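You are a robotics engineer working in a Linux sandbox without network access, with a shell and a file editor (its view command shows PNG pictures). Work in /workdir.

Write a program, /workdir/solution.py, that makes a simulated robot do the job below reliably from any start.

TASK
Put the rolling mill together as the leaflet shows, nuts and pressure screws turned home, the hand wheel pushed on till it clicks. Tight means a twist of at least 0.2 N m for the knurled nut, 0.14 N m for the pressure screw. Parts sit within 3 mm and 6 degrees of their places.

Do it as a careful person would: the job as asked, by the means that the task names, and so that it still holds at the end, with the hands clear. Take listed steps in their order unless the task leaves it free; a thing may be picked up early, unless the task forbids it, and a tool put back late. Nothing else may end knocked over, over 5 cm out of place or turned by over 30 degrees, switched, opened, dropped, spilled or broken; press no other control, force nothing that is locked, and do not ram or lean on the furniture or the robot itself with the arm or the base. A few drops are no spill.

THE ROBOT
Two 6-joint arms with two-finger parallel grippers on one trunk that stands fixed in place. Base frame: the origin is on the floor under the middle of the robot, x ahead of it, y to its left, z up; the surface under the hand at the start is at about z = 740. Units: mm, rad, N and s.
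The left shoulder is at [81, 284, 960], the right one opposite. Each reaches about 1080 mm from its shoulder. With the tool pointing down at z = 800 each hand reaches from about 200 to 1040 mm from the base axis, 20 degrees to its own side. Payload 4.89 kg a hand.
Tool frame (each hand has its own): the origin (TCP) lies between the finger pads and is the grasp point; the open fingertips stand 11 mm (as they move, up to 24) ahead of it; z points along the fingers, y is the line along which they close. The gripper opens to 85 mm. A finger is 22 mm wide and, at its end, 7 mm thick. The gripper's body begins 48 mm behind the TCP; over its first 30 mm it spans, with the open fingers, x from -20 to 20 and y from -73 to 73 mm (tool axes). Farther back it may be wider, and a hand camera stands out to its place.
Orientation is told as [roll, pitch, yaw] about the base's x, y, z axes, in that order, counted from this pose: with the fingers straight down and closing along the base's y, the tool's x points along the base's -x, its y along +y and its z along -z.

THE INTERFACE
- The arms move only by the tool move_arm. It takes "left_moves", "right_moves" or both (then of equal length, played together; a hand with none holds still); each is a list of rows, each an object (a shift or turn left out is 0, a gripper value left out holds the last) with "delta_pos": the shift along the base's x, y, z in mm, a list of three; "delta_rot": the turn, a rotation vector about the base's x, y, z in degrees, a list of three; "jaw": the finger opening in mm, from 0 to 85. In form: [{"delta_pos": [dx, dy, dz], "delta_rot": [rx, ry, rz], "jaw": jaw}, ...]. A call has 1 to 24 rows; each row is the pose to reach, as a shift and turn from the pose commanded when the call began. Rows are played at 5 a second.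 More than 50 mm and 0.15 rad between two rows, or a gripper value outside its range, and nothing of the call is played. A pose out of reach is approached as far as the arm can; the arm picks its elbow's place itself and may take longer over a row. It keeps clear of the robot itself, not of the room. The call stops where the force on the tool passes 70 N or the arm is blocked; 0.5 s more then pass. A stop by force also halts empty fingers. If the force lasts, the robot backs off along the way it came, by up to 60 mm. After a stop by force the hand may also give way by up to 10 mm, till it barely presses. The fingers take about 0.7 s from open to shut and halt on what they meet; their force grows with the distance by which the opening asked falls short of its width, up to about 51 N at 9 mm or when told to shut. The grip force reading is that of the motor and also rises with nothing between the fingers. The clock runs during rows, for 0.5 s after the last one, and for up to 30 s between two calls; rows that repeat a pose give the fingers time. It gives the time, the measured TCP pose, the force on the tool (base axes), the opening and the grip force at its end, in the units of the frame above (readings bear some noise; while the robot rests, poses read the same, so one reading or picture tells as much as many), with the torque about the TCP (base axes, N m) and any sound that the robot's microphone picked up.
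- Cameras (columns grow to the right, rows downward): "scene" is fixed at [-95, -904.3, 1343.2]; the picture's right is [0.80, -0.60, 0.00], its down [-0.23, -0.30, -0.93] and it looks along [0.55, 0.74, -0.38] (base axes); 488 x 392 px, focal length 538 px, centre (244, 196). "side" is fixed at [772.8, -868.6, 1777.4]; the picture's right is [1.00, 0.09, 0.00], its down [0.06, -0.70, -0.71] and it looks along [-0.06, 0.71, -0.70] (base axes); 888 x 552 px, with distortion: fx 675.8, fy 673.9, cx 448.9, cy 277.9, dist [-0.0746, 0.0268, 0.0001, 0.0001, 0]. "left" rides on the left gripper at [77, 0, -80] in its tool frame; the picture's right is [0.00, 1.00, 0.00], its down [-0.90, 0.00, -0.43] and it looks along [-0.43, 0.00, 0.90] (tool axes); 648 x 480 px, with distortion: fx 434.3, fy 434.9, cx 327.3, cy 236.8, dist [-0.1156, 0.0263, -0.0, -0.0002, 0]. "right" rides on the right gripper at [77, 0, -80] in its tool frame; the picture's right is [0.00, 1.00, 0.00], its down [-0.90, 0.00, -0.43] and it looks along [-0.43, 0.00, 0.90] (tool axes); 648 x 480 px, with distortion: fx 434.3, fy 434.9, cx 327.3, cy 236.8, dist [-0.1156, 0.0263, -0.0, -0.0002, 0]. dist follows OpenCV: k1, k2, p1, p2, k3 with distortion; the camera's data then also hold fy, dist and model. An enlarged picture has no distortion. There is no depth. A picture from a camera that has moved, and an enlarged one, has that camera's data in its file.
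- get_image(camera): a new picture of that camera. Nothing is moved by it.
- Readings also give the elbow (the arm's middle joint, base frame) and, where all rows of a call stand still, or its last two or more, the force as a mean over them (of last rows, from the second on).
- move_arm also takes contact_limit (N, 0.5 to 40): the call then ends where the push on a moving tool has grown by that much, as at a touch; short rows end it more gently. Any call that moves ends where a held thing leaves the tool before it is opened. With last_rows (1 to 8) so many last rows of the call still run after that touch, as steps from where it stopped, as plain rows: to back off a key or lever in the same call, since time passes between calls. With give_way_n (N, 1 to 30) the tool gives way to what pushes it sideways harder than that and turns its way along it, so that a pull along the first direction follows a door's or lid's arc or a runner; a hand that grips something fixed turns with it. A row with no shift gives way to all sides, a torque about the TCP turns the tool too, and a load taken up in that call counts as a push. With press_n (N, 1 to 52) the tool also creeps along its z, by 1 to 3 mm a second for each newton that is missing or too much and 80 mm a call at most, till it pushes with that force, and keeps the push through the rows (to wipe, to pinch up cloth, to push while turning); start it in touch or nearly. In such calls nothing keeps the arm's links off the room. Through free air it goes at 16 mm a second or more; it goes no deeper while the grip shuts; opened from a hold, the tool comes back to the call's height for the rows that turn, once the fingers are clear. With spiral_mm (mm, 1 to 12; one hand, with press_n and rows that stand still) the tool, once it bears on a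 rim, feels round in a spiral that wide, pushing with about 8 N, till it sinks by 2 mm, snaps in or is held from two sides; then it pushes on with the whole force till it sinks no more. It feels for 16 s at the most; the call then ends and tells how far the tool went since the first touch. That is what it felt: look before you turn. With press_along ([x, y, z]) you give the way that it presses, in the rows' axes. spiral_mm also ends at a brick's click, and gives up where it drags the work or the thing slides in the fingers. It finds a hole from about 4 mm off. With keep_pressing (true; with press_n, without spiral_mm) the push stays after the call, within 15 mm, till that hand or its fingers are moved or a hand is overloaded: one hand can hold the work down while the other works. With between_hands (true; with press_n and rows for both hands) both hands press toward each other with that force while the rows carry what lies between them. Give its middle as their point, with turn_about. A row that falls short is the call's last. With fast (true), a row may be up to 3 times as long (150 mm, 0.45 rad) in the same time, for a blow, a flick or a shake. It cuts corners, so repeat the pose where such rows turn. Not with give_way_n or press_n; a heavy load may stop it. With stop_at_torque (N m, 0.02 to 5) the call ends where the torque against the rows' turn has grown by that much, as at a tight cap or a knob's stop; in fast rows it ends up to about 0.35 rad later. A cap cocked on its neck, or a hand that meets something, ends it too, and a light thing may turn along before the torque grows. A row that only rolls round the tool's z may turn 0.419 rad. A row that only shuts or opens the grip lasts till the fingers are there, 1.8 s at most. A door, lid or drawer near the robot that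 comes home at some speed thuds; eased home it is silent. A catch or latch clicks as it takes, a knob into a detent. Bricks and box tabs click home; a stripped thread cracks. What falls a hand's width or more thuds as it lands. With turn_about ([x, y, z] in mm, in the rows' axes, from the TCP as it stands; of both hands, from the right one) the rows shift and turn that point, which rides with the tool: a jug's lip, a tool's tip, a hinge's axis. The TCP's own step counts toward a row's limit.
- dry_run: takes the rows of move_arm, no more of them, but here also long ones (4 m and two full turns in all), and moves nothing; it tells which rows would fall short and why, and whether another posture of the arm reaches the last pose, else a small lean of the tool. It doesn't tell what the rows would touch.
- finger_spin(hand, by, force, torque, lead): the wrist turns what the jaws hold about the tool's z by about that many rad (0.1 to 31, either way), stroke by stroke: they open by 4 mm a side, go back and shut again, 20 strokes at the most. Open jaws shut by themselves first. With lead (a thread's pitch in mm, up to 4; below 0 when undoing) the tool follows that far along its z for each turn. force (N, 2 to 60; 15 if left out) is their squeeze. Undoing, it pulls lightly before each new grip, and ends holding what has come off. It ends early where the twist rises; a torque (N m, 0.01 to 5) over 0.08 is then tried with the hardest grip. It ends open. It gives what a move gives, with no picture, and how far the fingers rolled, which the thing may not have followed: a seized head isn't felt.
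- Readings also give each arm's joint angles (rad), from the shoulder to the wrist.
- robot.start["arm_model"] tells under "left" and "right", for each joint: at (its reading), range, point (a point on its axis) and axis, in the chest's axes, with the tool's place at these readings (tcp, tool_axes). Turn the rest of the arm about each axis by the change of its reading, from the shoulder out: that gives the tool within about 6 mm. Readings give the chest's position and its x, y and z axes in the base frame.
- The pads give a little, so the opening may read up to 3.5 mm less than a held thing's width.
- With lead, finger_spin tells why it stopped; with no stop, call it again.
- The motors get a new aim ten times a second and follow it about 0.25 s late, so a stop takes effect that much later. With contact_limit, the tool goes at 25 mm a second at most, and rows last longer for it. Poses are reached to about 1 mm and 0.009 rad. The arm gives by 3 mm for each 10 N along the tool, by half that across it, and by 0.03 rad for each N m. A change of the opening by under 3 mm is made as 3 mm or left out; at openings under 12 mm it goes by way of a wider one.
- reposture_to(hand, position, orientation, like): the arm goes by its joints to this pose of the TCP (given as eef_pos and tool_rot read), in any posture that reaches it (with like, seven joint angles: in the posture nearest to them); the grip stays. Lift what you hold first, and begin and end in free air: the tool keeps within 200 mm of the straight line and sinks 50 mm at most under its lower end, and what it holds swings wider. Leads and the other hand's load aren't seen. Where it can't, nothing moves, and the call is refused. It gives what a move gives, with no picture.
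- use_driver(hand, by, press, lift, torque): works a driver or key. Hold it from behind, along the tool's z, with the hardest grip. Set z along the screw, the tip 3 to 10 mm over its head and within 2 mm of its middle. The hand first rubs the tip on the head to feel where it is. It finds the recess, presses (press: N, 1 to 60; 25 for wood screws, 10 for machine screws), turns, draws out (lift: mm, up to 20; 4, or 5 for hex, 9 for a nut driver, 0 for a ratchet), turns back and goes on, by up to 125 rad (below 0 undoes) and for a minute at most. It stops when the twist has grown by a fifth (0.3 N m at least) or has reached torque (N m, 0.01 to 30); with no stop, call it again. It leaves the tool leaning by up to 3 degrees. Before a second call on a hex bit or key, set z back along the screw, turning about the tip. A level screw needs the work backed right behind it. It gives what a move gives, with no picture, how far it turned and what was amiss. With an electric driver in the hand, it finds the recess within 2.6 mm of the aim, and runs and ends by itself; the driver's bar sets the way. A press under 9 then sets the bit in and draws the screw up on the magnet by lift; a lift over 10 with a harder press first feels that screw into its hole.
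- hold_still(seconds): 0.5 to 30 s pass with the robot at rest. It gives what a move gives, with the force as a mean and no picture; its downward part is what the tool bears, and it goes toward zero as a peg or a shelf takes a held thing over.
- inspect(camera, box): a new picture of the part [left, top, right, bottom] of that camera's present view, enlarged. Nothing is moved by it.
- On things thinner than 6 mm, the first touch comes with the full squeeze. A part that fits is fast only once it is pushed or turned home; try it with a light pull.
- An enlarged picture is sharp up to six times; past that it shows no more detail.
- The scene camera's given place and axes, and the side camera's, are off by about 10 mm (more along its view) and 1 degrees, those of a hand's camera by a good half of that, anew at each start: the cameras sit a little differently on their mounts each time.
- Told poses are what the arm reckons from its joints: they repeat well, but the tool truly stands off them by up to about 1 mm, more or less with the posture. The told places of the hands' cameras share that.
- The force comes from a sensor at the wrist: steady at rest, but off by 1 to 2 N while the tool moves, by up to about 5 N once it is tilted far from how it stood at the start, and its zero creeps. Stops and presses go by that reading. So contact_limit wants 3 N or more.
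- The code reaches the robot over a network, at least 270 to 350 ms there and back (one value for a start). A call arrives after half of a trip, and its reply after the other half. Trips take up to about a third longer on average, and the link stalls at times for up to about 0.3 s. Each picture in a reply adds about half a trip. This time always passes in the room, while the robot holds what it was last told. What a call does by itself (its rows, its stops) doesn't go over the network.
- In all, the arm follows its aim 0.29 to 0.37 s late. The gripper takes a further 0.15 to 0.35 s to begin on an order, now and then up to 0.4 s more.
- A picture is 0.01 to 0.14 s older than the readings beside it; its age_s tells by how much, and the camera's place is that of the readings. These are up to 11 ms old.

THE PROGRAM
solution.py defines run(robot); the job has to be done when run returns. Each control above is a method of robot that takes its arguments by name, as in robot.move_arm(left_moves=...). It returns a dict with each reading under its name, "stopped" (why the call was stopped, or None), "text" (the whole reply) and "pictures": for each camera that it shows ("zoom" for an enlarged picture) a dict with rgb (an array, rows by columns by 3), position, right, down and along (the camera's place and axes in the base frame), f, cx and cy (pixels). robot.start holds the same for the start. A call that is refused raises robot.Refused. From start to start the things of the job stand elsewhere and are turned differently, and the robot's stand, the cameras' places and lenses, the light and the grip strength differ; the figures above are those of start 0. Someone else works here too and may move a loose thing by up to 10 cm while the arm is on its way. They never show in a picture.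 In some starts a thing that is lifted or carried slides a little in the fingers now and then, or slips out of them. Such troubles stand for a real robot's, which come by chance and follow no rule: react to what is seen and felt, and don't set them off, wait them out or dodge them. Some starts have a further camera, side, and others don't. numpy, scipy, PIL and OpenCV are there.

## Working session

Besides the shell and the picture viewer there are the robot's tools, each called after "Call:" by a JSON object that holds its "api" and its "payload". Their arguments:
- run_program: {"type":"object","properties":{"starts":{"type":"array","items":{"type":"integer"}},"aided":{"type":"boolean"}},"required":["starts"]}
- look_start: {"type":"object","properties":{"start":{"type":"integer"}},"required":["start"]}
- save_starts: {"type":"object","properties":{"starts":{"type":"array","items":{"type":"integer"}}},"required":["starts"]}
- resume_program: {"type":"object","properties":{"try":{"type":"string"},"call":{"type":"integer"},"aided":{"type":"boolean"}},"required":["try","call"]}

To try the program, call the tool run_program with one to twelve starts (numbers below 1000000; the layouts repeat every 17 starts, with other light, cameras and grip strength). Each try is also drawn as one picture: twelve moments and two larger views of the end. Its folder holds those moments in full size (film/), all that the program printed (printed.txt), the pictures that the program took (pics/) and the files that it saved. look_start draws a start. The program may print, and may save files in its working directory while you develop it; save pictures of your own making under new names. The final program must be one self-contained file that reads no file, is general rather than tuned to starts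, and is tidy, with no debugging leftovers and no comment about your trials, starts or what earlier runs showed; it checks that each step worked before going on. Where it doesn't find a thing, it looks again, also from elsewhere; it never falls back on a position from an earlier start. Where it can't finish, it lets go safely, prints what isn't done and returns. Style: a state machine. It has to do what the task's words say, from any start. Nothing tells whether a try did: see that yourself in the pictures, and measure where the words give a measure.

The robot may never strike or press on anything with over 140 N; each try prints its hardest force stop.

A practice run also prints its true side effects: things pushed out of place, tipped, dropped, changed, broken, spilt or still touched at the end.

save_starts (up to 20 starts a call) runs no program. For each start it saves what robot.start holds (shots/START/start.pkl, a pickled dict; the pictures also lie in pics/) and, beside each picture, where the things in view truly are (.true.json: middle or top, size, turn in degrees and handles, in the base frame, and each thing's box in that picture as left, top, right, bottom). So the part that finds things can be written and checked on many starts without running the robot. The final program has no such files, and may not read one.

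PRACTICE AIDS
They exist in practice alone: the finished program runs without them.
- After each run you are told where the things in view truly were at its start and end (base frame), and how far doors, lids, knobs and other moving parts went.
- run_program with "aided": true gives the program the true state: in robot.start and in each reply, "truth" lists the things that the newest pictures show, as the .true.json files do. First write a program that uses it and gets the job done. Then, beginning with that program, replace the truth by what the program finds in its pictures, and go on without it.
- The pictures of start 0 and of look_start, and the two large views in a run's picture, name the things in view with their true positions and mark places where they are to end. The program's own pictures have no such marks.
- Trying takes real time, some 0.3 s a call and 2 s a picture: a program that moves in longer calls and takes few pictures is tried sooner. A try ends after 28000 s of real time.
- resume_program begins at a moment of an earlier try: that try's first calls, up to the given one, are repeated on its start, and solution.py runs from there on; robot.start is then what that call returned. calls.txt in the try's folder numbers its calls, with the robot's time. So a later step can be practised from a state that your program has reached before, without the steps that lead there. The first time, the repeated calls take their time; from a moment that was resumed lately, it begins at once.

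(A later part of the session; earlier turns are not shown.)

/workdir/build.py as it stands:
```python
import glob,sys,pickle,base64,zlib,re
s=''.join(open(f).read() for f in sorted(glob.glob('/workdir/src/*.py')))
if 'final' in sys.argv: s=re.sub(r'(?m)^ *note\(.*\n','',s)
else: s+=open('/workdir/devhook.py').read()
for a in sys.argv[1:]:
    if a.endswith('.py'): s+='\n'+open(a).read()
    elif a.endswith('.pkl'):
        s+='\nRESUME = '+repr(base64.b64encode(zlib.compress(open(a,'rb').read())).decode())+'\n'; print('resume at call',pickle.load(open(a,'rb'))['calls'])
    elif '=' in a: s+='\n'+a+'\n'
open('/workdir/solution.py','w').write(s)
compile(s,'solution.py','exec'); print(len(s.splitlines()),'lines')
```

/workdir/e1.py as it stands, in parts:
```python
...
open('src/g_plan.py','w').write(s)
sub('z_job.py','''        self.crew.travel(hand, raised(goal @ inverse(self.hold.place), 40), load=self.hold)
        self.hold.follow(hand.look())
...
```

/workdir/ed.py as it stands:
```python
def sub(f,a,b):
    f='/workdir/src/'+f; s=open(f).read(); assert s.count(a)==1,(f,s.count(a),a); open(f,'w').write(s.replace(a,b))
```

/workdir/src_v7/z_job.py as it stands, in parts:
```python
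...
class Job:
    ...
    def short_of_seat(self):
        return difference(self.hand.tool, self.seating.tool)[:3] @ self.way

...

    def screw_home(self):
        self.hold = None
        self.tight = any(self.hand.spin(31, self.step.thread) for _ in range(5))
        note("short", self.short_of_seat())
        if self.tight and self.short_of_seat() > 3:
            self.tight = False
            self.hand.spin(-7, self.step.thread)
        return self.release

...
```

```bash
cd /workdir && python3 - <<'E'
from ed import sub
sub('z_job.py','''    def screw_home(self):
        self.hold = None
''','''    def screw_home(self):
        """Turn till it is tight. A part that stays tight above its seat is cocked, and is turned off again."""
        self.hold = None
''')
sub('z_job.py','''        if self.tight and self.short_of_seat() > 3:''','''        if self.tight and self.visits[self.regrip] and self.short_of_seat() > 3:''')
E
python3 build.py final && python3 lint.py; awk 'length>120' solution.py | head; wc solution.py; sed -n 1,620p solution.py
```

```text
2422 lines
unused def __post_init__
triple blanks []
note False
  2422  14567 121297 solution.py
"""Puts a small rolling mill together with a two-armed robot.

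The hand cameras find each part by fitting a model of its edges to their pictures. A planner chooses an arm and a grip
that suit both the way the part lies and its seat, and the state machine `Job`, at the end of this file, fits the parts
in the leaflet's order, checking each before it goes on. Lengths are in mm; angles are in degrees, joint angles in rad.
"""

import contextlib
import copy
import functools
import itertools
import re
from collections import Counter, namedtuple
from dataclasses import dataclass, field, replace

import cv2
import numpy as np
from scipy.optimize import least_squares
from scipy.spatial import ConvexHull
from scipy.spatial.transform import Rotation

# ---------------------------------------------------------------- geometry

X, Y, Z = np.eye(3)
# Gaps wider than this are not told apart.
FAR = 30.0


def pose(x=0.0, y=0.0, z=0.0, roll=0.0, pitch=0.0, yaw=0.0):
    """4x4 transform from a position in mm and angles in degrees."""
    result = np.eye(4)
    result[:3, :3] = Rotation.from_euler("xyz", [roll, pitch, yaw], degrees=True).as_matrix()
    result[:3, 3] = x, y, z
    return result


def twist(step):
    """4x4 transform from a shift in mm and a rotation vector in degrees."""
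    result = np.eye(4)
    result[:3, :3] = cv2.Rodrigues(np.radians(np.array(step[3:], float)))[0]
    result[:3, 3] = step[:3]
    return result


def inverse(transform):
    return np.linalg.inv(transform)


def apply(transform, points):
    return np.asarray(points, float) @ transform[:3, :3].T + transform[:3, 3]


def shifted(transform, shift):
    result = transform.copy()
    result[:3, 3] += shift
    return result


def raised(transform, height):
    return shifted(transform, (0, 0, height))


def difference(start, end):
    """Shift and rotation vector (degrees), in base axes, that lead from one pose to another."""
    turn = Rotation.from_matrix(end[:3, :3] @ start[:3, :3].T).as_rotvec(degrees=True)
    return np.concatenate([end[:3, 3] - start[:3, 3], turn])


def moved(transform, step):
    """The pose after a shift and a turn about its own origin, both in base axes."""
    result = shifted(transform, step[:3])
    result[:3, :3] = twist(step)[:3, :3] @ transform[:3, :3]
    return result


def unit(vectors):
    return vectors / np.maximum(np.linalg.norm(vectors, axis=-1, keepdims=True), 1e-9)


def heading(transform):
    return float(np.degrees(np.arctan2(transform[1, 0], transform[0, 0])))


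def angle_between(first, second):
    return float(np.degrees(np.arccos(np.clip(np.dot(first, second), -1, 1))))


class Prism:
    """A convex, counter-clockwise outline drawn out along a coordinate axis."""

    def __init__(self, outline, low, high, axis=2):
        outline = np.asarray(outline, float)
        count = len(outline)
        bottom, top = (np.roll(np.c_[outline, np.full(count, level)], axis + 1, 1) for level in (low, high))
        up = np.tile(np.eye(3)[axis], (count, 1))
        sides = unit(np.cross(np.roll(bottom, -1, 0) - bottom, up))
        self.normals = np.vstack([sides, up[0], -up[0]])
        self.offsets = np.r_[(sides * bottom).sum(1), high, -low]
        self.corners = np.vstack([bottom, top])
        self.edges = np.stack([np.vstack([bottom, top, bottom]),
                               np.vstack([np.roll(bottom, -1, 0), np.roll(top, -1, 0), top]),
                               np.vstack([sides, sides, sides]),
                               np.vstack([-up, up, np.roll(sides, 1, 0)])], 1)

    def placed(self, transform):
        result = copy.copy(self)
        result.normals = self.normals @ transform[:3, :3].T
        result.offsets = self.offsets + result.normals @ transform[:3, 3]
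        result.corners = apply(transform, self.corners)
        result.edges = self.edges @ transform[:3, :3].T
        result.edges[:, :2] += transform[:3, 3]
        return result


def box(x0, x1, y0, y1, z0, z1):
    x0, x1 = sorted((x0, x1))
    y0, y1 = sorted((y0, y1))
    return Prism([(x0, y0), (x1, y0), (x1, y1), (x0, y1)], z0, z1)


def circle(radius, centre=(0, 0), count=32):
    angles = np.arange(count) * 2 * np.pi / count
    return np.c_[np.cos(angles), np.sin(angles)] * radius + centre


def cylinder(radius, low, high, centre=(0, 0), axis=2, count=32):
    return Prism(circle(radius, centre, count), low, high, axis)


def bar(start, end, radius, half_width):
    """A link with round ends between two pivots in the y-z plane."""
    ends = np.vstack([circle(radius, start, 8), circle(radius, end, 8)])
    return Prism(ends[ConvexHull(ends).vertices], -half_width, half_width, 0)


def mark(outline, level, facing=1, axis=2):
    """Edges of a closed line that lies on a flat face, such as the mouth of a hole."""
    starts = np.roll(np.c_[outline, np.full(len(outline), level)], axis + 1, 1)
    normals = np.tile(facing * np.eye(3)[axis], (len(outline), 1))
    return np.stack([starts, np.roll(starts, -1, 0), normals, normals], 1)


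class Shape:
    """A rigid thing: a union of prisms, with points sampled along its edges.

    `plain` prisms hide what lies behind them but have no edges worth matching.
    """

    def __init__(self, prisms, marks=(), plain=(), spacing=2.0):
        self.prisms = prisms
        solids = list(prisms) + list(plain)
        self.normals = np.vstack([solid.normals for solid in solids])
        self.offsets = np.concatenate([solid.offsets for solid in solids])
        self.first = np.cumsum([0] + [len(solid.offsets) for solid in solids[:-1]])
        self.hulls = [solid.corners for solid in solids]
        self.corners = np.vstack(self.hulls)
        self.low, self.high = self.corners.min(0), self.corners.max(0)
        self.centre = (self.low + self.high) / 2
        self.radius = np.linalg.norm(self.corners - self.centre, axis=1).max()
        edges = np.vstack([solid.edges for solid in prisms] + list(marks))
        lengths = np.linalg.norm(edges[:, 1] - edges[:, 0], axis=1)
        counts = np.maximum(1, (lengths / spacing).astype(int))
        index = np.repeat(np.arange(len(edges)), counts)
        share = np.concatenate([(np.arange(count) + 0.5) / count for count in counts])
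        start, end, one, other = edges[index].transpose(1, 0, 2)
        points = start + share[:, None] * (end - start)
        keep = np.ones(len(points), bool)
        for probe in (one + other, one - 0.5 * other, other - 0.5 * one):
            keep &= self.distance(points + 0.1 * probe) > 0
        self.points, self.tangents = points[keep], unit(end - start)[keep]
        self.one, self.other = one[keep], other[keep]
        bend = (self.one * self.other).sum(1)
        self.smooth = (bend > 0.85) & (bend < 0.99999)
        probes = np.vstack([self.corners, self.points])
        self.probes = probes[np.unique(np.round(probes / 3), axis=0, return_index=True)[1]]

    def core(self):
        """Some points spread through the inside."""
        points = np.random.default_rng(0).uniform(self.low, self.high, (2000, 3))
        return points[self.distance(points) < -0.5][:120]

    def distance(self, points):
        """Signed distance to the surface; a lower bound outside."""
        return np.maximum.reduceat(points @ self.normals.T - self.offsets, self.first, 1).min(1)

    def nearest(self, points, radii=0.0):
        """The least distance to any of the points, or to balls round them; FAR at most."""
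        radii = np.broadcast_to(radii, len(points))
        rough = np.maximum(self.low - points, points - self.high).max(1)
        near = rough - radii < FAR
        if not near.any():
            return FAR
        return min(FAR, (np.maximum(self.distance(points[near]), rough[near]) - radii[near]).min())

    def gap(self, place, other, other_place):
        """The distance between this shape and another one, each at its place; FAR at most."""
        into = inverse(other_place) @ place
        if np.linalg.norm(apply(into, self.centre) - other.centre) > self.radius + other.radius + FAR:
            return FAR
        return min(other.nearest(apply(into, self.probes)), self.nearest(apply(inverse(into), other.corners)))

    def hides(self, points, eye):
        """Which of the points cannot be seen from the eye."""
        rays = points - eye
        share = np.clip(rays @ (self.centre - eye) / (rays ** 2).sum(1), 0, 1)
        hidden = np.linalg.norm(eye + share[:, None] * rays - self.centre, axis=1) < self.radius
        outside = points[hidden] @ self.normals.T - self.offsets
        slope = (eye @ self.normals.T - self.offsets) - outside
        slope[np.abs(slope) < 1e-9] = 1e-9
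        crossing = -outside / slope
        enter = np.maximum.reduceat(np.where(slope < 0, crossing, 0.0), self.first, 1)
        leave = np.minimum.reduceat(np.where(slope > 0, crossing, 1.0), self.first, 1)
        hidden[hidden] = (np.maximum(enter, 0) < np.minimum(leave, 1)).any(1)
        return hidden

    def visible(self, eye):
        """Indices of the edge points that show from the eye."""
        sight = unit(eye - self.points)
        one, other = (self.one * sight).sum(1), (self.other * sight).sum(1)
        facing = np.where(self.smooth, one * other < 0, np.maximum(one, other) > 0.1)
        index = np.flatnonzero(facing)
        lifted = self.points[index] + 0.15 * (self.one[index] + self.other[index])
        return index[~self.hides(lifted, eye)]


# ---------------------------------------------------------------- the gripper


def fingertip(opening):
    """How far the fingertips stand ahead of the TCP."""
    return np.sqrt(57.15 ** 2 - (opening / 2 - 5.5) ** 2) - 32.5


def pad_shape():
    """The pad of the finger on +y, with its inner face at y = 0 and its tip at z = 0."""
    arc = [(5 * np.cos(angle) - 5, 5 * np.sin(angle) + 6) for angle in np.linspace(0, np.pi / 2, 7)]
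    outline = [(-37.5, -11)] + [(z, -x) for z, x in arc[::-1]] + arc + [(-37.5, 11)]
    return Shape([Prism(outline, 0, 6.55, 1)], [np.array([[(11, 1.55, -37.5), (11, 1.55, -5), X, X]])],
                 [box(-7.5, 7.5, 6.55, 12.5, -47.5, -7)], 0.7)


@functools.cache
def hand_shape(opening, camera=True):
    """The gripper in the tool's frame."""
    inner, tip = opening / 2, fingertip(opening)
    swing = np.radians(29) - np.arcsin((inner - 5.5) / 57.15)
    solids = [box(-15, 15, -24, 24, -70, -50), box(-15, 15, -42, 42, -100, -66), cylinder(39, -150, -94, count=12),
              box(-53, -28, -18, 18, -118, -80)]
    if camera:
        solids += [box(60, 99, -15, 15, -118, -80), box(35, 62, -7, 7, -128, -98)]
    for side in (1, -1):
        knuckle = (side * (30.6 + 32 * np.cos(swing)), 32 * np.sin(swing) - 83.5)
        pivot, heel = (side * (inner + 7.7), tip - 44.5), (side * (inner + 25.7), tip - 51)
        solids += [bar((side * 13.2, -77.5), pivot, 6, 19.5), bar((side * 30.6, -83.5), knuckle, 8, 13.6),
                   bar(knuckle, heel, 6, 13.6), bar(pivot, heel, 6, 9),
                   box(-7.5, 7.5, side * (inner + 6), side * (inner + 13), tip - 45, tip - 7),
                   box(-11, 11, side * inner, side * (inner + 7), tip - 37.5, tip)]
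    return Shape(solids, spacing=3)


PAD = pad_shape()

# ---------------------------------------------------------------- the parts

GREEN, BLUE, RED, GOLD, GLARE, DARK, GREY = range(7)


@dataclass(eq=False)
class Grip:
    """A pose of the tool in a part's frame. Only a `firm` grip will do to fit the part.

    twins: the turns of the part at which the grip can be taken, where that is not at all of them.
    """
    tool: np.ndarray
    width: float
    cost: float
    firm: bool
    twins: list = None


def pinches(point, across, width, toward, tilts, depths=(4,), cost=0.0, firm=True, aside=0.0):
    """Grips that close along `across`, with the fingertips `depths` beyond a point and tilted about that line.

    aside: how far tilted fingers are drawn up along their tips, to pinch a low part with their corners.
    """
    grips = []
    for tilt, depth, flip in itertools.product(tilts, depths, (1, -1)):
        tool = np.eye(4)
        tool[:3, 1], tool[:3, 2] = flip * across, twist(np.r_[0, 0, 0, tilt * across])[:3, :3] @ toward
        tool[:3, 0] = np.cross(tool[:3, 1], tool[:3, 2])
        tool[:3, 3] = point + tool[:3, :3] @ (-aside * np.sign(tool[:3, 0] @ toward), 0, depth - fingertip(width))
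        grips.append(Grip(tool, width, cost + min(abs(tilt), 60) / 10 + 0.4 * (depths[0] - depth), firm))
    return grips


def turns(axis, step):
    return [twist(np.r_[0, 0, 0, angle * axis]) for angle in range(0, 360, step)]


@dataclass(eq=False)
class Kind:
    """What a sort of thing looks like, how it can lie and be held, and which turns leave it the same.

    downs: the directions in its own frame that can point down when it lies on the table.
    spin: the axis about which it looks the same at any angle.
    stand: its pose over the table when it stands in its holder.
    contents: for a holder, the parts that come in it, and where.
    rivals: turns that change it, but leave most of its edges where they were.
    hollow: its inside and outside are told apart by colour alone.
    pushes: poses of the fingertips just short of where they can push it into its seat.
    """
    name: str
    shape: Shape
    colours: tuple
    downs: list = field(default_factory=lambda: [-Z])
    twins: list = field(default_factory=lambda: turns(Z, 180))
    spin: np.ndarray = None
    grips: list = ()
    stand: np.ndarray = None
    contents: list = ()
    rivals: list = ()
    hollow: bool = False
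    pushes: list = ()

    def __post_init__(self):
        distinct = {}
        for grip in sorted(self.grips, key=lambda grip: grip.cost):
            distinct.setdefault(min(tuple(np.round(twin @ grip.tool, 2).flat) for twin in self.twins), grip)
        self.grips = list(distinct.values())
        top = np.array([0, 0, self.shape.high[2] + 3])
        if not self.pushes:
            self.pushes = pinches(top, Y, 13, -Z, (0,), (0,)) + pinches(top + 3 * Z, Y, 13, -Z, (20, -20), (0,))
        self.rests = [self.resting(down) for down in self.downs]

    @property
    def sure(self):
        """The score above which it is taken to be there. The round parts in the holders show few of their edges."""
        return 0.5 if self.stand is None else 0.37

    def resting(self, down):
        """Its pose over the table with a direction of its own pointing down."""
        rest = np.eye(4)
        rest[:3, :3] = Rotation.align_vectors([-Z], [down])[0].as_matrix()
        middle = apply(rest, self.shape.centre)
        return shifted(rest, (-middle[0], -middle[1], -apply(rest, self.shape.corners)[:, 2].min()))

    def leanings(self):
        """Poses like the resting ones, spread over all the ways in which it can lean on something."""
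        poses, taken = [], np.zeros((1, 3))
        for down in unit(np.vstack([self.downs, np.random.default_rng(0).normal(size=(3000, 3))])):
            if (taken @ down).max() < (0.97 if self.spin is None else 0.995):
                poses.append(self.resting(down))
                taken = np.vstack([taken, [twin[:3, :3] @ down for twin in self.twins]])
        return [rest for rest in poses if apply(rest, self.shape.centre)[2] < 45]


SLIGHT = (0, 5, -5, 10, -10, 15, -15, 20, -20, 30, -30, 40, -40)
STEEP = (37, -37, 45, -45, 53, -53, 60, -60)
AROUND = range(-165, 181, 15)
FLIPS = [pose(), pose(yaw=180), pose(roll=180), pose(pitch=180)]


def flips(height):
    return [pose(z=height / 2) @ flip @ pose(z=-height / 2) for flip in FLIPS]


def frame_shape():
    solids = [box(-79, 79, -75.8, 107.7, 0, 12.6), box(-29, 29, 68.4, 72.4, 12.6, 23.5),
              box(-29, 29, 99.3, 103.3, 12.6, 23.5)]
    bolts = []
    for a in (1, -1):
        solids += [box(-18.25, 18.25, a * 41.35, a * 62.65, 12.6, 41.7), box(a * 29, a * 33, 68.4, 103.3, 12.6, 23.5),
                   box(a * 52.7, a * 70.9, -16.9, 16.9, 12.6, 55.3), box(a * 57.5, a * 66.5, -10.7, 10.7, 55.3, 71.6)]
        for b in (1, -1):
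            stud = (a * 35, b * 52)
            solids += [box(a * 18.25, a * 46.65, b * 41.35, b * 62.65, 12.6, 136.7),
                       cylinder(4, 136.7, 160.3, stud, count=12), cylinder(3, 160.3, 161.3, stud, count=12)]
            bolts.append(cylinder(9, 12.6, 20.2, (a * 67, b * 62), count=8))
    return Shape(solids, plain=bolts)


def bearing(name, height, groove_above, groove_below, pinch_height):
    xs = -9.45 * np.cos(np.linspace(0, np.pi, 9))
    groove = np.sqrt(np.maximum(9.45 ** 2 - xs ** 2, 0))
    top, bottom = height - groove_above * groove, groove_below * groove
    solids = [Prism([(bottom[i], xs[i]), (top[i], xs[i]), (top[i + 1], xs[i + 1]), (bottom[i + 1], xs[i + 1])],
                    -15, 15, 1) for i in range(8)]
    for a in (1, -1):
        solids += [box(a * 9.45, a * 17.5, -11.55, 11.55, 0, height),
                   box(a * 9.45, a * 22.5, 11.55, 15, 0, height), box(a * 9.45, a * 22.5, -15, -11.55, 0, height)]
    middle = np.array([0, 0, height / 2])
    grips = pinches(pinch_height * Z, Y, 30, -Z, SLIGHT, (5, 3))
    grips += pinches(middle, Y, 30, -Z, AROUND, (6, 2, -2), 3, False)
    for side in (1, -1):
        grips += pinches(middle + 9 * side * Y, X, 45, -side * Y, range(-75, 76, 15), (8, 3, 0), 5, False)
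    same_ends = groove_above == groove_below
    return Kind(name, Shape(solids, spacing=1.2), (GOLD, GLARE), [-Z, Y, X] + [Z] * (not same_ends),
                flips(height) if same_ends else turns(Z, 180), grips=grips, rivals=flips(height)[3:] * (not same_ends))


def roller(name, shaft_end, tip_end):
    sections = [(20, -36, 36), (9, shaft_end, 77), (21.3, 77, 91)] + [(6, tip_end, shaft_end)] * (tip_end < shaft_end)
    shape = Shape([cylinder(*section, axis=1) for section in sections], spacing=1.5)
    grips = pinches(4 * Y, X, 40, -Z, (0, 8, -8, 16, -16, 24, -24), (8,))
    grips += [grip for y in (4, 22, -22) for grip in pinches(y * Y, X, 40, -Z, SLIGHT, (7, 3), 5, y == 4)]
    grips += [grip for y in (50, 56) for grip in pinches(y * Y, X, 18, -Z, (0,), (12, 6), y / 3, False)]
    return Kind(name, shape, (GREY, GLARE, DARK), twins=turns(Y, 10), spin=Y, grips=grips, stand=pose(z=27))


def plate():
    holes = [mark(circle(radius, (x, 0), 16), level, facing) for x, radius in ((-35, 4.75), (0, 5.5), (35, 4.75))
             for level, facing in ((12, 1), (0, -1))]
    grips = pinches(7 * Z, Y, 24, -Z, SLIGHT, (4.5, 3, 1, -1))
    grips += pinches(7 * Z, Y, 24, -Z, (40, -40, 45, -45, 50, -50), (-3, -5), 4, False)
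    grips += pinches(6 * Z, Z, 12, -Y, (0, 20, -20), (2, -3), 4, False)
    return Kind("bridge plate", Shape([box(-48, 48, -12, 12, 0, 12)], holes, spacing=1.2), (BLUE,), [-Z, Y],
                flips(12), grips=grips)


def nut():
    shape = Shape([cylinder(12.4, 4.5, 14), cylinder(11.7, 14, 14.8), cylinder(8.1, 0, 4.5)],
                  [mark(circle(4.35), 14.8), mark(circle(4.35), 0, -1)], spacing=1)
    grips = pinches(9 * Z, Y, 24.8, -Z, (0,), (5.5,))
    grips += pinches(9 * Z, Y, 24.8, -Z, [*SLIGHT[3:], *AROUND], (5, 2.5, 0), 12, False)
    grips += pinches(7.5 * Z, Y, 24.8, Z, STEEP, (3,), 12, False, 8)
    return Kind("knurled nut", shape, (GOLD, GLARE), [-Z, Z, X], turns(Z, 15), Z, grips)


def screw():
    lobes = [cylinder(6.2, 37.5, 47.8, centre, count=12) for centre in circle(11.6, count=10)]
    shape = Shape([cylinder(4.55, 0, 37.5, count=16), cylinder(13, 37.5, 47.8, count=10), *lobes], spacing=1.2)
    grips = pinches(43.1 * Z, Y, 34, -Z, (0,), (7,))
    grips += pinches(43.1 * Z, Y, 34, -Z, AROUND, (5, 2), 12, False)
    grips += pinches(20.6 * Z, Y, 9, Z, STEEP, (6,), 16, False)
    return Kind("pressure screw", shape, (DARK, GREY), [Z, (1, 0, -0.345)], turns(Z, 36), grips=grips,
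                stand=pose(z=3.4))


def feed_table():
    shape = Shape([box(-24, 24, -25.3, 25.3, 22.5, 25.3), box(-24, 24, 25.3, 28, 22.5, 32.3),
                   box(-24, 24, -28, -25.3, 22.5, 32.3), box(-12, 12, -17, 17, 0, 22.5)], spacing=1.2)
    grips = [grip for x in (0, 9, -9, 15, -15, 19, -19)
             for grip in pinches((x, 0, 27), Y, 56, -Z, (*SLIGHT, 8, -8, 12, -12), (9,), (x / 12) ** 2)]
    grips += pinches(25 * Z, Y, 56, -Z, AROUND, (6,), 4, False) + pinches(24 * Z, X, 48, -Z, AROUND, (8,), 5, False)
    grips += pinches(9 * Z, Y, 34, Z, STEEP, (4,), 5, False) + pinches(9 * Z, X, 24, Z, STEEP, (2,), 6, False)
    return Kind("feed table", shape, (GREY, GLARE), [-Z, Z, (0, 1, -0.49), (1, 0, -0.53)], grips=grips)


def guard():
    shape = Shape([box(-27.8, 27.8, 9.9, 12.4, 0, 118), box(-25.3, 25.3, -12.4, 9.9, 115.5, 118),
                   box(-27.8, -25.3, -12.4, 9.9, 0, 118), box(25.3, 27.8, -12.4, 9.9, 0, 118)], spacing=1.5)
    grips = pinches((0, 2, 102), X, 55.6, -Z, (*SLIGHT, 50, -50, 60, -60), (8, 3))
    grips += pinches((0, 0, 102), Y, 24.8, -Z, AROUND, (8,), 6, False)
    grips += pinches((0, 0, 75), X, 55.6, -Z, AROUND, (6, 1), 4, False)
    return Kind("gear guard", shape, (GOLD, GLARE), [-Z, Y, -Y, X, -X, Z], [pose()], grips=grips,
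                rivals=flips(118)[1:], hollow=True)


def wheel():
    outer, bevel, inner = (circle(radius, count=36) for radius in (47, 45, 39))
    solids = [cylinder(13, -5, 14, axis=1)]
    for i, j in zip(range(-1, 35), range(36)):
        solids += [Prism([inner[i], bevel[i], bevel[j], inner[j]], -7, 7, 1),
                   Prism([bevel[i], outer[i], outer[j], bevel[j]], -5, 5, 1)]
    bore = [mark(circle(6.25), 14, 1, 1), mark(circle(6.25), -5, -1, 1)]
    grips = pinches(43 * Z, Y, 14, -Z, (0,), (14, 6)) + pinches(43 * Z, Y, 14, -Z, (20, -20), (8,), 3)
    for angle, side in itertools.product((45, 38, 52), (Y, -Y)):
        outward = pose(pitch=angle)[:3, 2]
        between_spokes = pinches(43 * outward, outward, 10, side, STEEP, (3,), 6, aside=7)
        grips += [replace(grip, twins=turns(Y, 90)) for grip in between_spokes]
    pushes = [Grip(pose(y=-15, roll=-90 - tilt) @ pose(0, 6, 5 - fingertip(13), yaw=yaw), 13, 0, False)
              for tilt in (45, 35, 55) for yaw in (-90, 90)]
    return Kind("hand wheel", Shape(solids, bore, spacing=1.5), (RED,), [-Y, Y, -Z], turns(Y, 10), Y, grips,
                stand=pose(z=52.2), pushes=pushes)


FRAME = Kind("frame", frame_shape(), (BLUE,), twins=[pose()])
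SADDLE = bearing("saddle bearing", 20, True, False, 10)
DOUBLE = bearing("double bearing", 40.5, True, True, 28)
ARCH = bearing("arch bearing", 32, False, True, 26)
LONG_ROLLER = roller("long roller", -82, -99)
SHORT_ROLLER = roller("short roller", -70, -70)
PLATE, NUT, SCREW, FEED_TABLE, GUARD, WHEEL = plate(), nut(), screw(), feed_table(), guard(), wheel()
PARTS = [SADDLE, DOUBLE, ARCH, LONG_ROLLER, SHORT_ROLLER, PLATE, NUT, SCREW, FEED_TABLE, GUARD, WHEEL]

RIBS = [box(x + a * 19, x + a * 23, -30, 30, 7, 12) for x in (43, -43) for a in (1, -1)]
HOLDERS = [
    Kind("roller cradle", Shape([box(-74.5, 74.5, -49.7, 49.7, 0, 7), *RIBS]), (GOLD, GREY, GLARE, DARK),
         twins=[pose()], contents=[(LONG_ROLLER, pose(-43, 0, 27)), (SHORT_ROLLER, pose(43, 0, 27))]),
    Kind("wheel stand", Shape([box(-45, 45, -30, 30, 0, 5), box(-40, 40, 8, 18, 5, 29), box(-40, 40, -18, -8, 5, 29)]),
         (GOLD, RED), twins=[pose()], contents=[(WHEEL, pose(z=52.2))]),
    Kind("screw block", Shape([box(-18, 18, -55, 55, 0, 20)]), (GOLD, DARK, GREY),
         contents=[(SCREW, pose(0, 36, 3.4)), (SCREW, pose(0, -36, 3.4))]),
]

LEAFLET = Kind("leaflet", Shape([Prism([(0, 0), (263, 154), (0, 195)], -212, 212, 1)], spacing=8),
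               (BLUE, RED, GOLD, GLARE, DARK, GREY), twins=[pose()])

# What stands round the bench, in the frame's coordinates: the table top, two walls and a window sill.
GREEN_TOP = Shape([box(x, x + 106, y, y + 112, -1, 0) for x in range(-228, 408, 106) for y in range(-596, 524, 112)],
                  spacing=500)
TABLE = Shape([box(-250, 445, -1500, 550, -60, 0)], spacing=100)
ROOM = Shape([box(-1200, 600, 548, 700, -60, 1200), box(443, 600, -1500, 700, -60, 1200),
              box(-1200, -395, 487, 560, 258, 294)], spacing=100)
# The wrist, with its housings, gives the sill a wider berth.
BERTH = Shape([box(-1200, -375, 445, 560, 240, 310)], spacing=100)
# The robot's own stand, in the base frame.
STAND = Shape([box(-200, 180, -600, 600, 0, 800)], spacing=100)

# ---------------------------------------------------------------- the leaflet

# `length` is how far before its seat a part stands on its thread.
Thread = namedtuple("Thread", "lead length torque")


@dataclass(eq=False)
class Step:
    """One part and its seat in the frame's coordinates.

    way: the direction in which it goes in; entry: how far before the seat it can first touch the mill;
    rim: how far before the seat it has to find its guide; slack: how far it may slide home by itself.
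    """
    kind: Kind
    seat: np.ndarray
    entry: float
    rim: float
    slack: float = 0.0
    thread: Thread = None
    way: np.ndarray = field(default_factory=lambda: -Z)

    @property
    def clicks(self):
        return self.kind is WHEEL

    @property
    def guided(self):
        """So near to its seat the part has surely found its guide."""
        return self.thread.length + 1.5 if self.thread else self.slack + 3.5

    def leaving(self, tool):
        """The pose to which the open hand draws back from the seat."""
        return raised(tool, self.entry + 10) if self.way[2] else tool @ pose(z=-50)


def leaflet():
    sides = (52, -52)
    return [
        *(Step(SADDLE, pose(0, y, 42), 120, 95, 14) for y in sides),
        Step(LONG_ROLLER, pose(z=62), 120, 20),
        *(Step(DOUBLE, pose(0, y, 62), 100, 75, 2) for y in sides),
        Step(SHORT_ROLLER, pose(z=102.6), 80, 20),
        *(Step(ARCH, pose(0, y, 102.8), 59, 35, 3) for y in sides),
        *(Step(PLATE, pose(0, y, 137), 25, 25) for y in sides),
        *(Step(NUT, pose(x, y, 149), 13, 13, thread=Thread(1.25, 8.8, 0.3)) for x in (35, -35) for y in sides),
        *(Step(SCREW, pose(0, y, 137.9), 30, 12, thread=Thread(1.25, 7.8, 0.21)) for y in sides),
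        *(Step(FEED_TABLE, pose(x, 0, 56), 110, 16) for x in (62, -62)),
        Step(GUARD, pose(0, 85.8, 14), 175, 10),
        Step(WHEEL, pose(0, -96, 62), 18, 18, way=Y),
    ]
# ---------------------------------------------------------------- vision

EDGE_CONTRAST = 2.5
DIRECTIONS = 12


class Picture:
    """A picture with its lens, the pose of the tool that took it and the camera's mount on that tool."""

    def __init__(self, data, tool, mount, blockers=()):
        self.rgb = np.ascontiguousarray(data["rgb"], np.uint8)
        self.focal = np.array([data["f"], data.get("fy", data["f"])], np.float32)
        self.centre = np.array([data["cx"], data["cy"]], np.float32) - 0.5
        self.lens = np.array(data.get("dist", (0, 0)), np.float32)[:2]
        self.tool, self.mount = tool, mount
        self.blockers = list(blockers)

    @property
    def camera(self):
        return self.tool @ self.mount

    def slopes(self):
        """Gradients of the three colours, along the columns and along the rows."""
        tones = cv2.GaussianBlur(np.sqrt(self.rgb.astype(np.float32) + 12) * 20, (0, 0), 0.9)
        return [cv2.Sobel(tones, -1, dx, 1 - dx, scale=0.125) for dx in (1, 0)]

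    def edge_maps(self):
        """For each of several directions, how clear an edge with that normal lies near each pixel."""
        gx, gy = self.slopes
        xx, xy, yy = ((a * b).mean(2) for a, b in ((gx, gx), (gx, gy), (gy, gy)))
        maps = []
        for angle in np.arange(DIRECTIONS) * np.pi / DIRECTIONS:
            c, s = float(np.cos(angle)), float(np.sin(angle))
            across = c * c * xx + 2 * c * s * xy + s * s * yy
            clarity = np.maximum(across - 3 * (xx + yy - across), 0) / (across + (2 * EDGE_CONTRAST) ** 2)
            maps.append(cv2.GaussianBlur(cv2.dilate(clarity, np.ones((3, 3))), (0, 0), 1.0))
        return np.array(maps)

    def tints(self):
        """How much redder, bluer and lighter than the green of the bench top each pixel is."""
        tones = np.log(cv2.GaussianBlur(self.rgb.astype(np.float32), (0, 0), 1.2) + 6)
        tints = np.dstack([tones[..., 0] - tones[..., 1], tones[..., 2] - tones[..., 1], tones[..., 1]])
        green = np.array([-0.17, -0.13, 4.7])
        for width in (0.13, 0.08):
            near = np.hypot(*(tints[::4, ::4, :2] - green[:2]).transpose(2, 0, 1)) < width
            if near.sum() > 200:
                green = np.median(tints[::4, ::4][near], 0)
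        return tints - green

    def paints(self):
        """The colour class of each pixel."""
        red, blue, light = self.tints.transpose(2, 0, 1)
        return np.select([(np.hypot(red, blue) < 0.095) & (light > -0.9) & (light < 0.45), blue - 0.5 * red > 0.19,
                          (red > 0.7) & (blue > -0.4), blue < -0.11, light > 0.3, light < -0.45],
                         [GREEN, BLUE, RED, GOLD, GLARE, DARK], GREY)
```

```bash
cd /workdir && rm -rf src_v8 && cp -r src src_v8 && cp solution.py final_v8.py && grep -nE "open\(|import os|pickle|truth|note\(|print\(" solution.py; grep -nE "^\s*#" solution.py | wc -l; grep -niE "start [0-9]|trial|earlier run|run [0-9]|debug|TODO" solution.py
```

```text
2019:            print(f"Setback: {trouble}")
2416:        print("Not done: " + ", ".join(left) if left else "The rolling mill is put together.")
37
```

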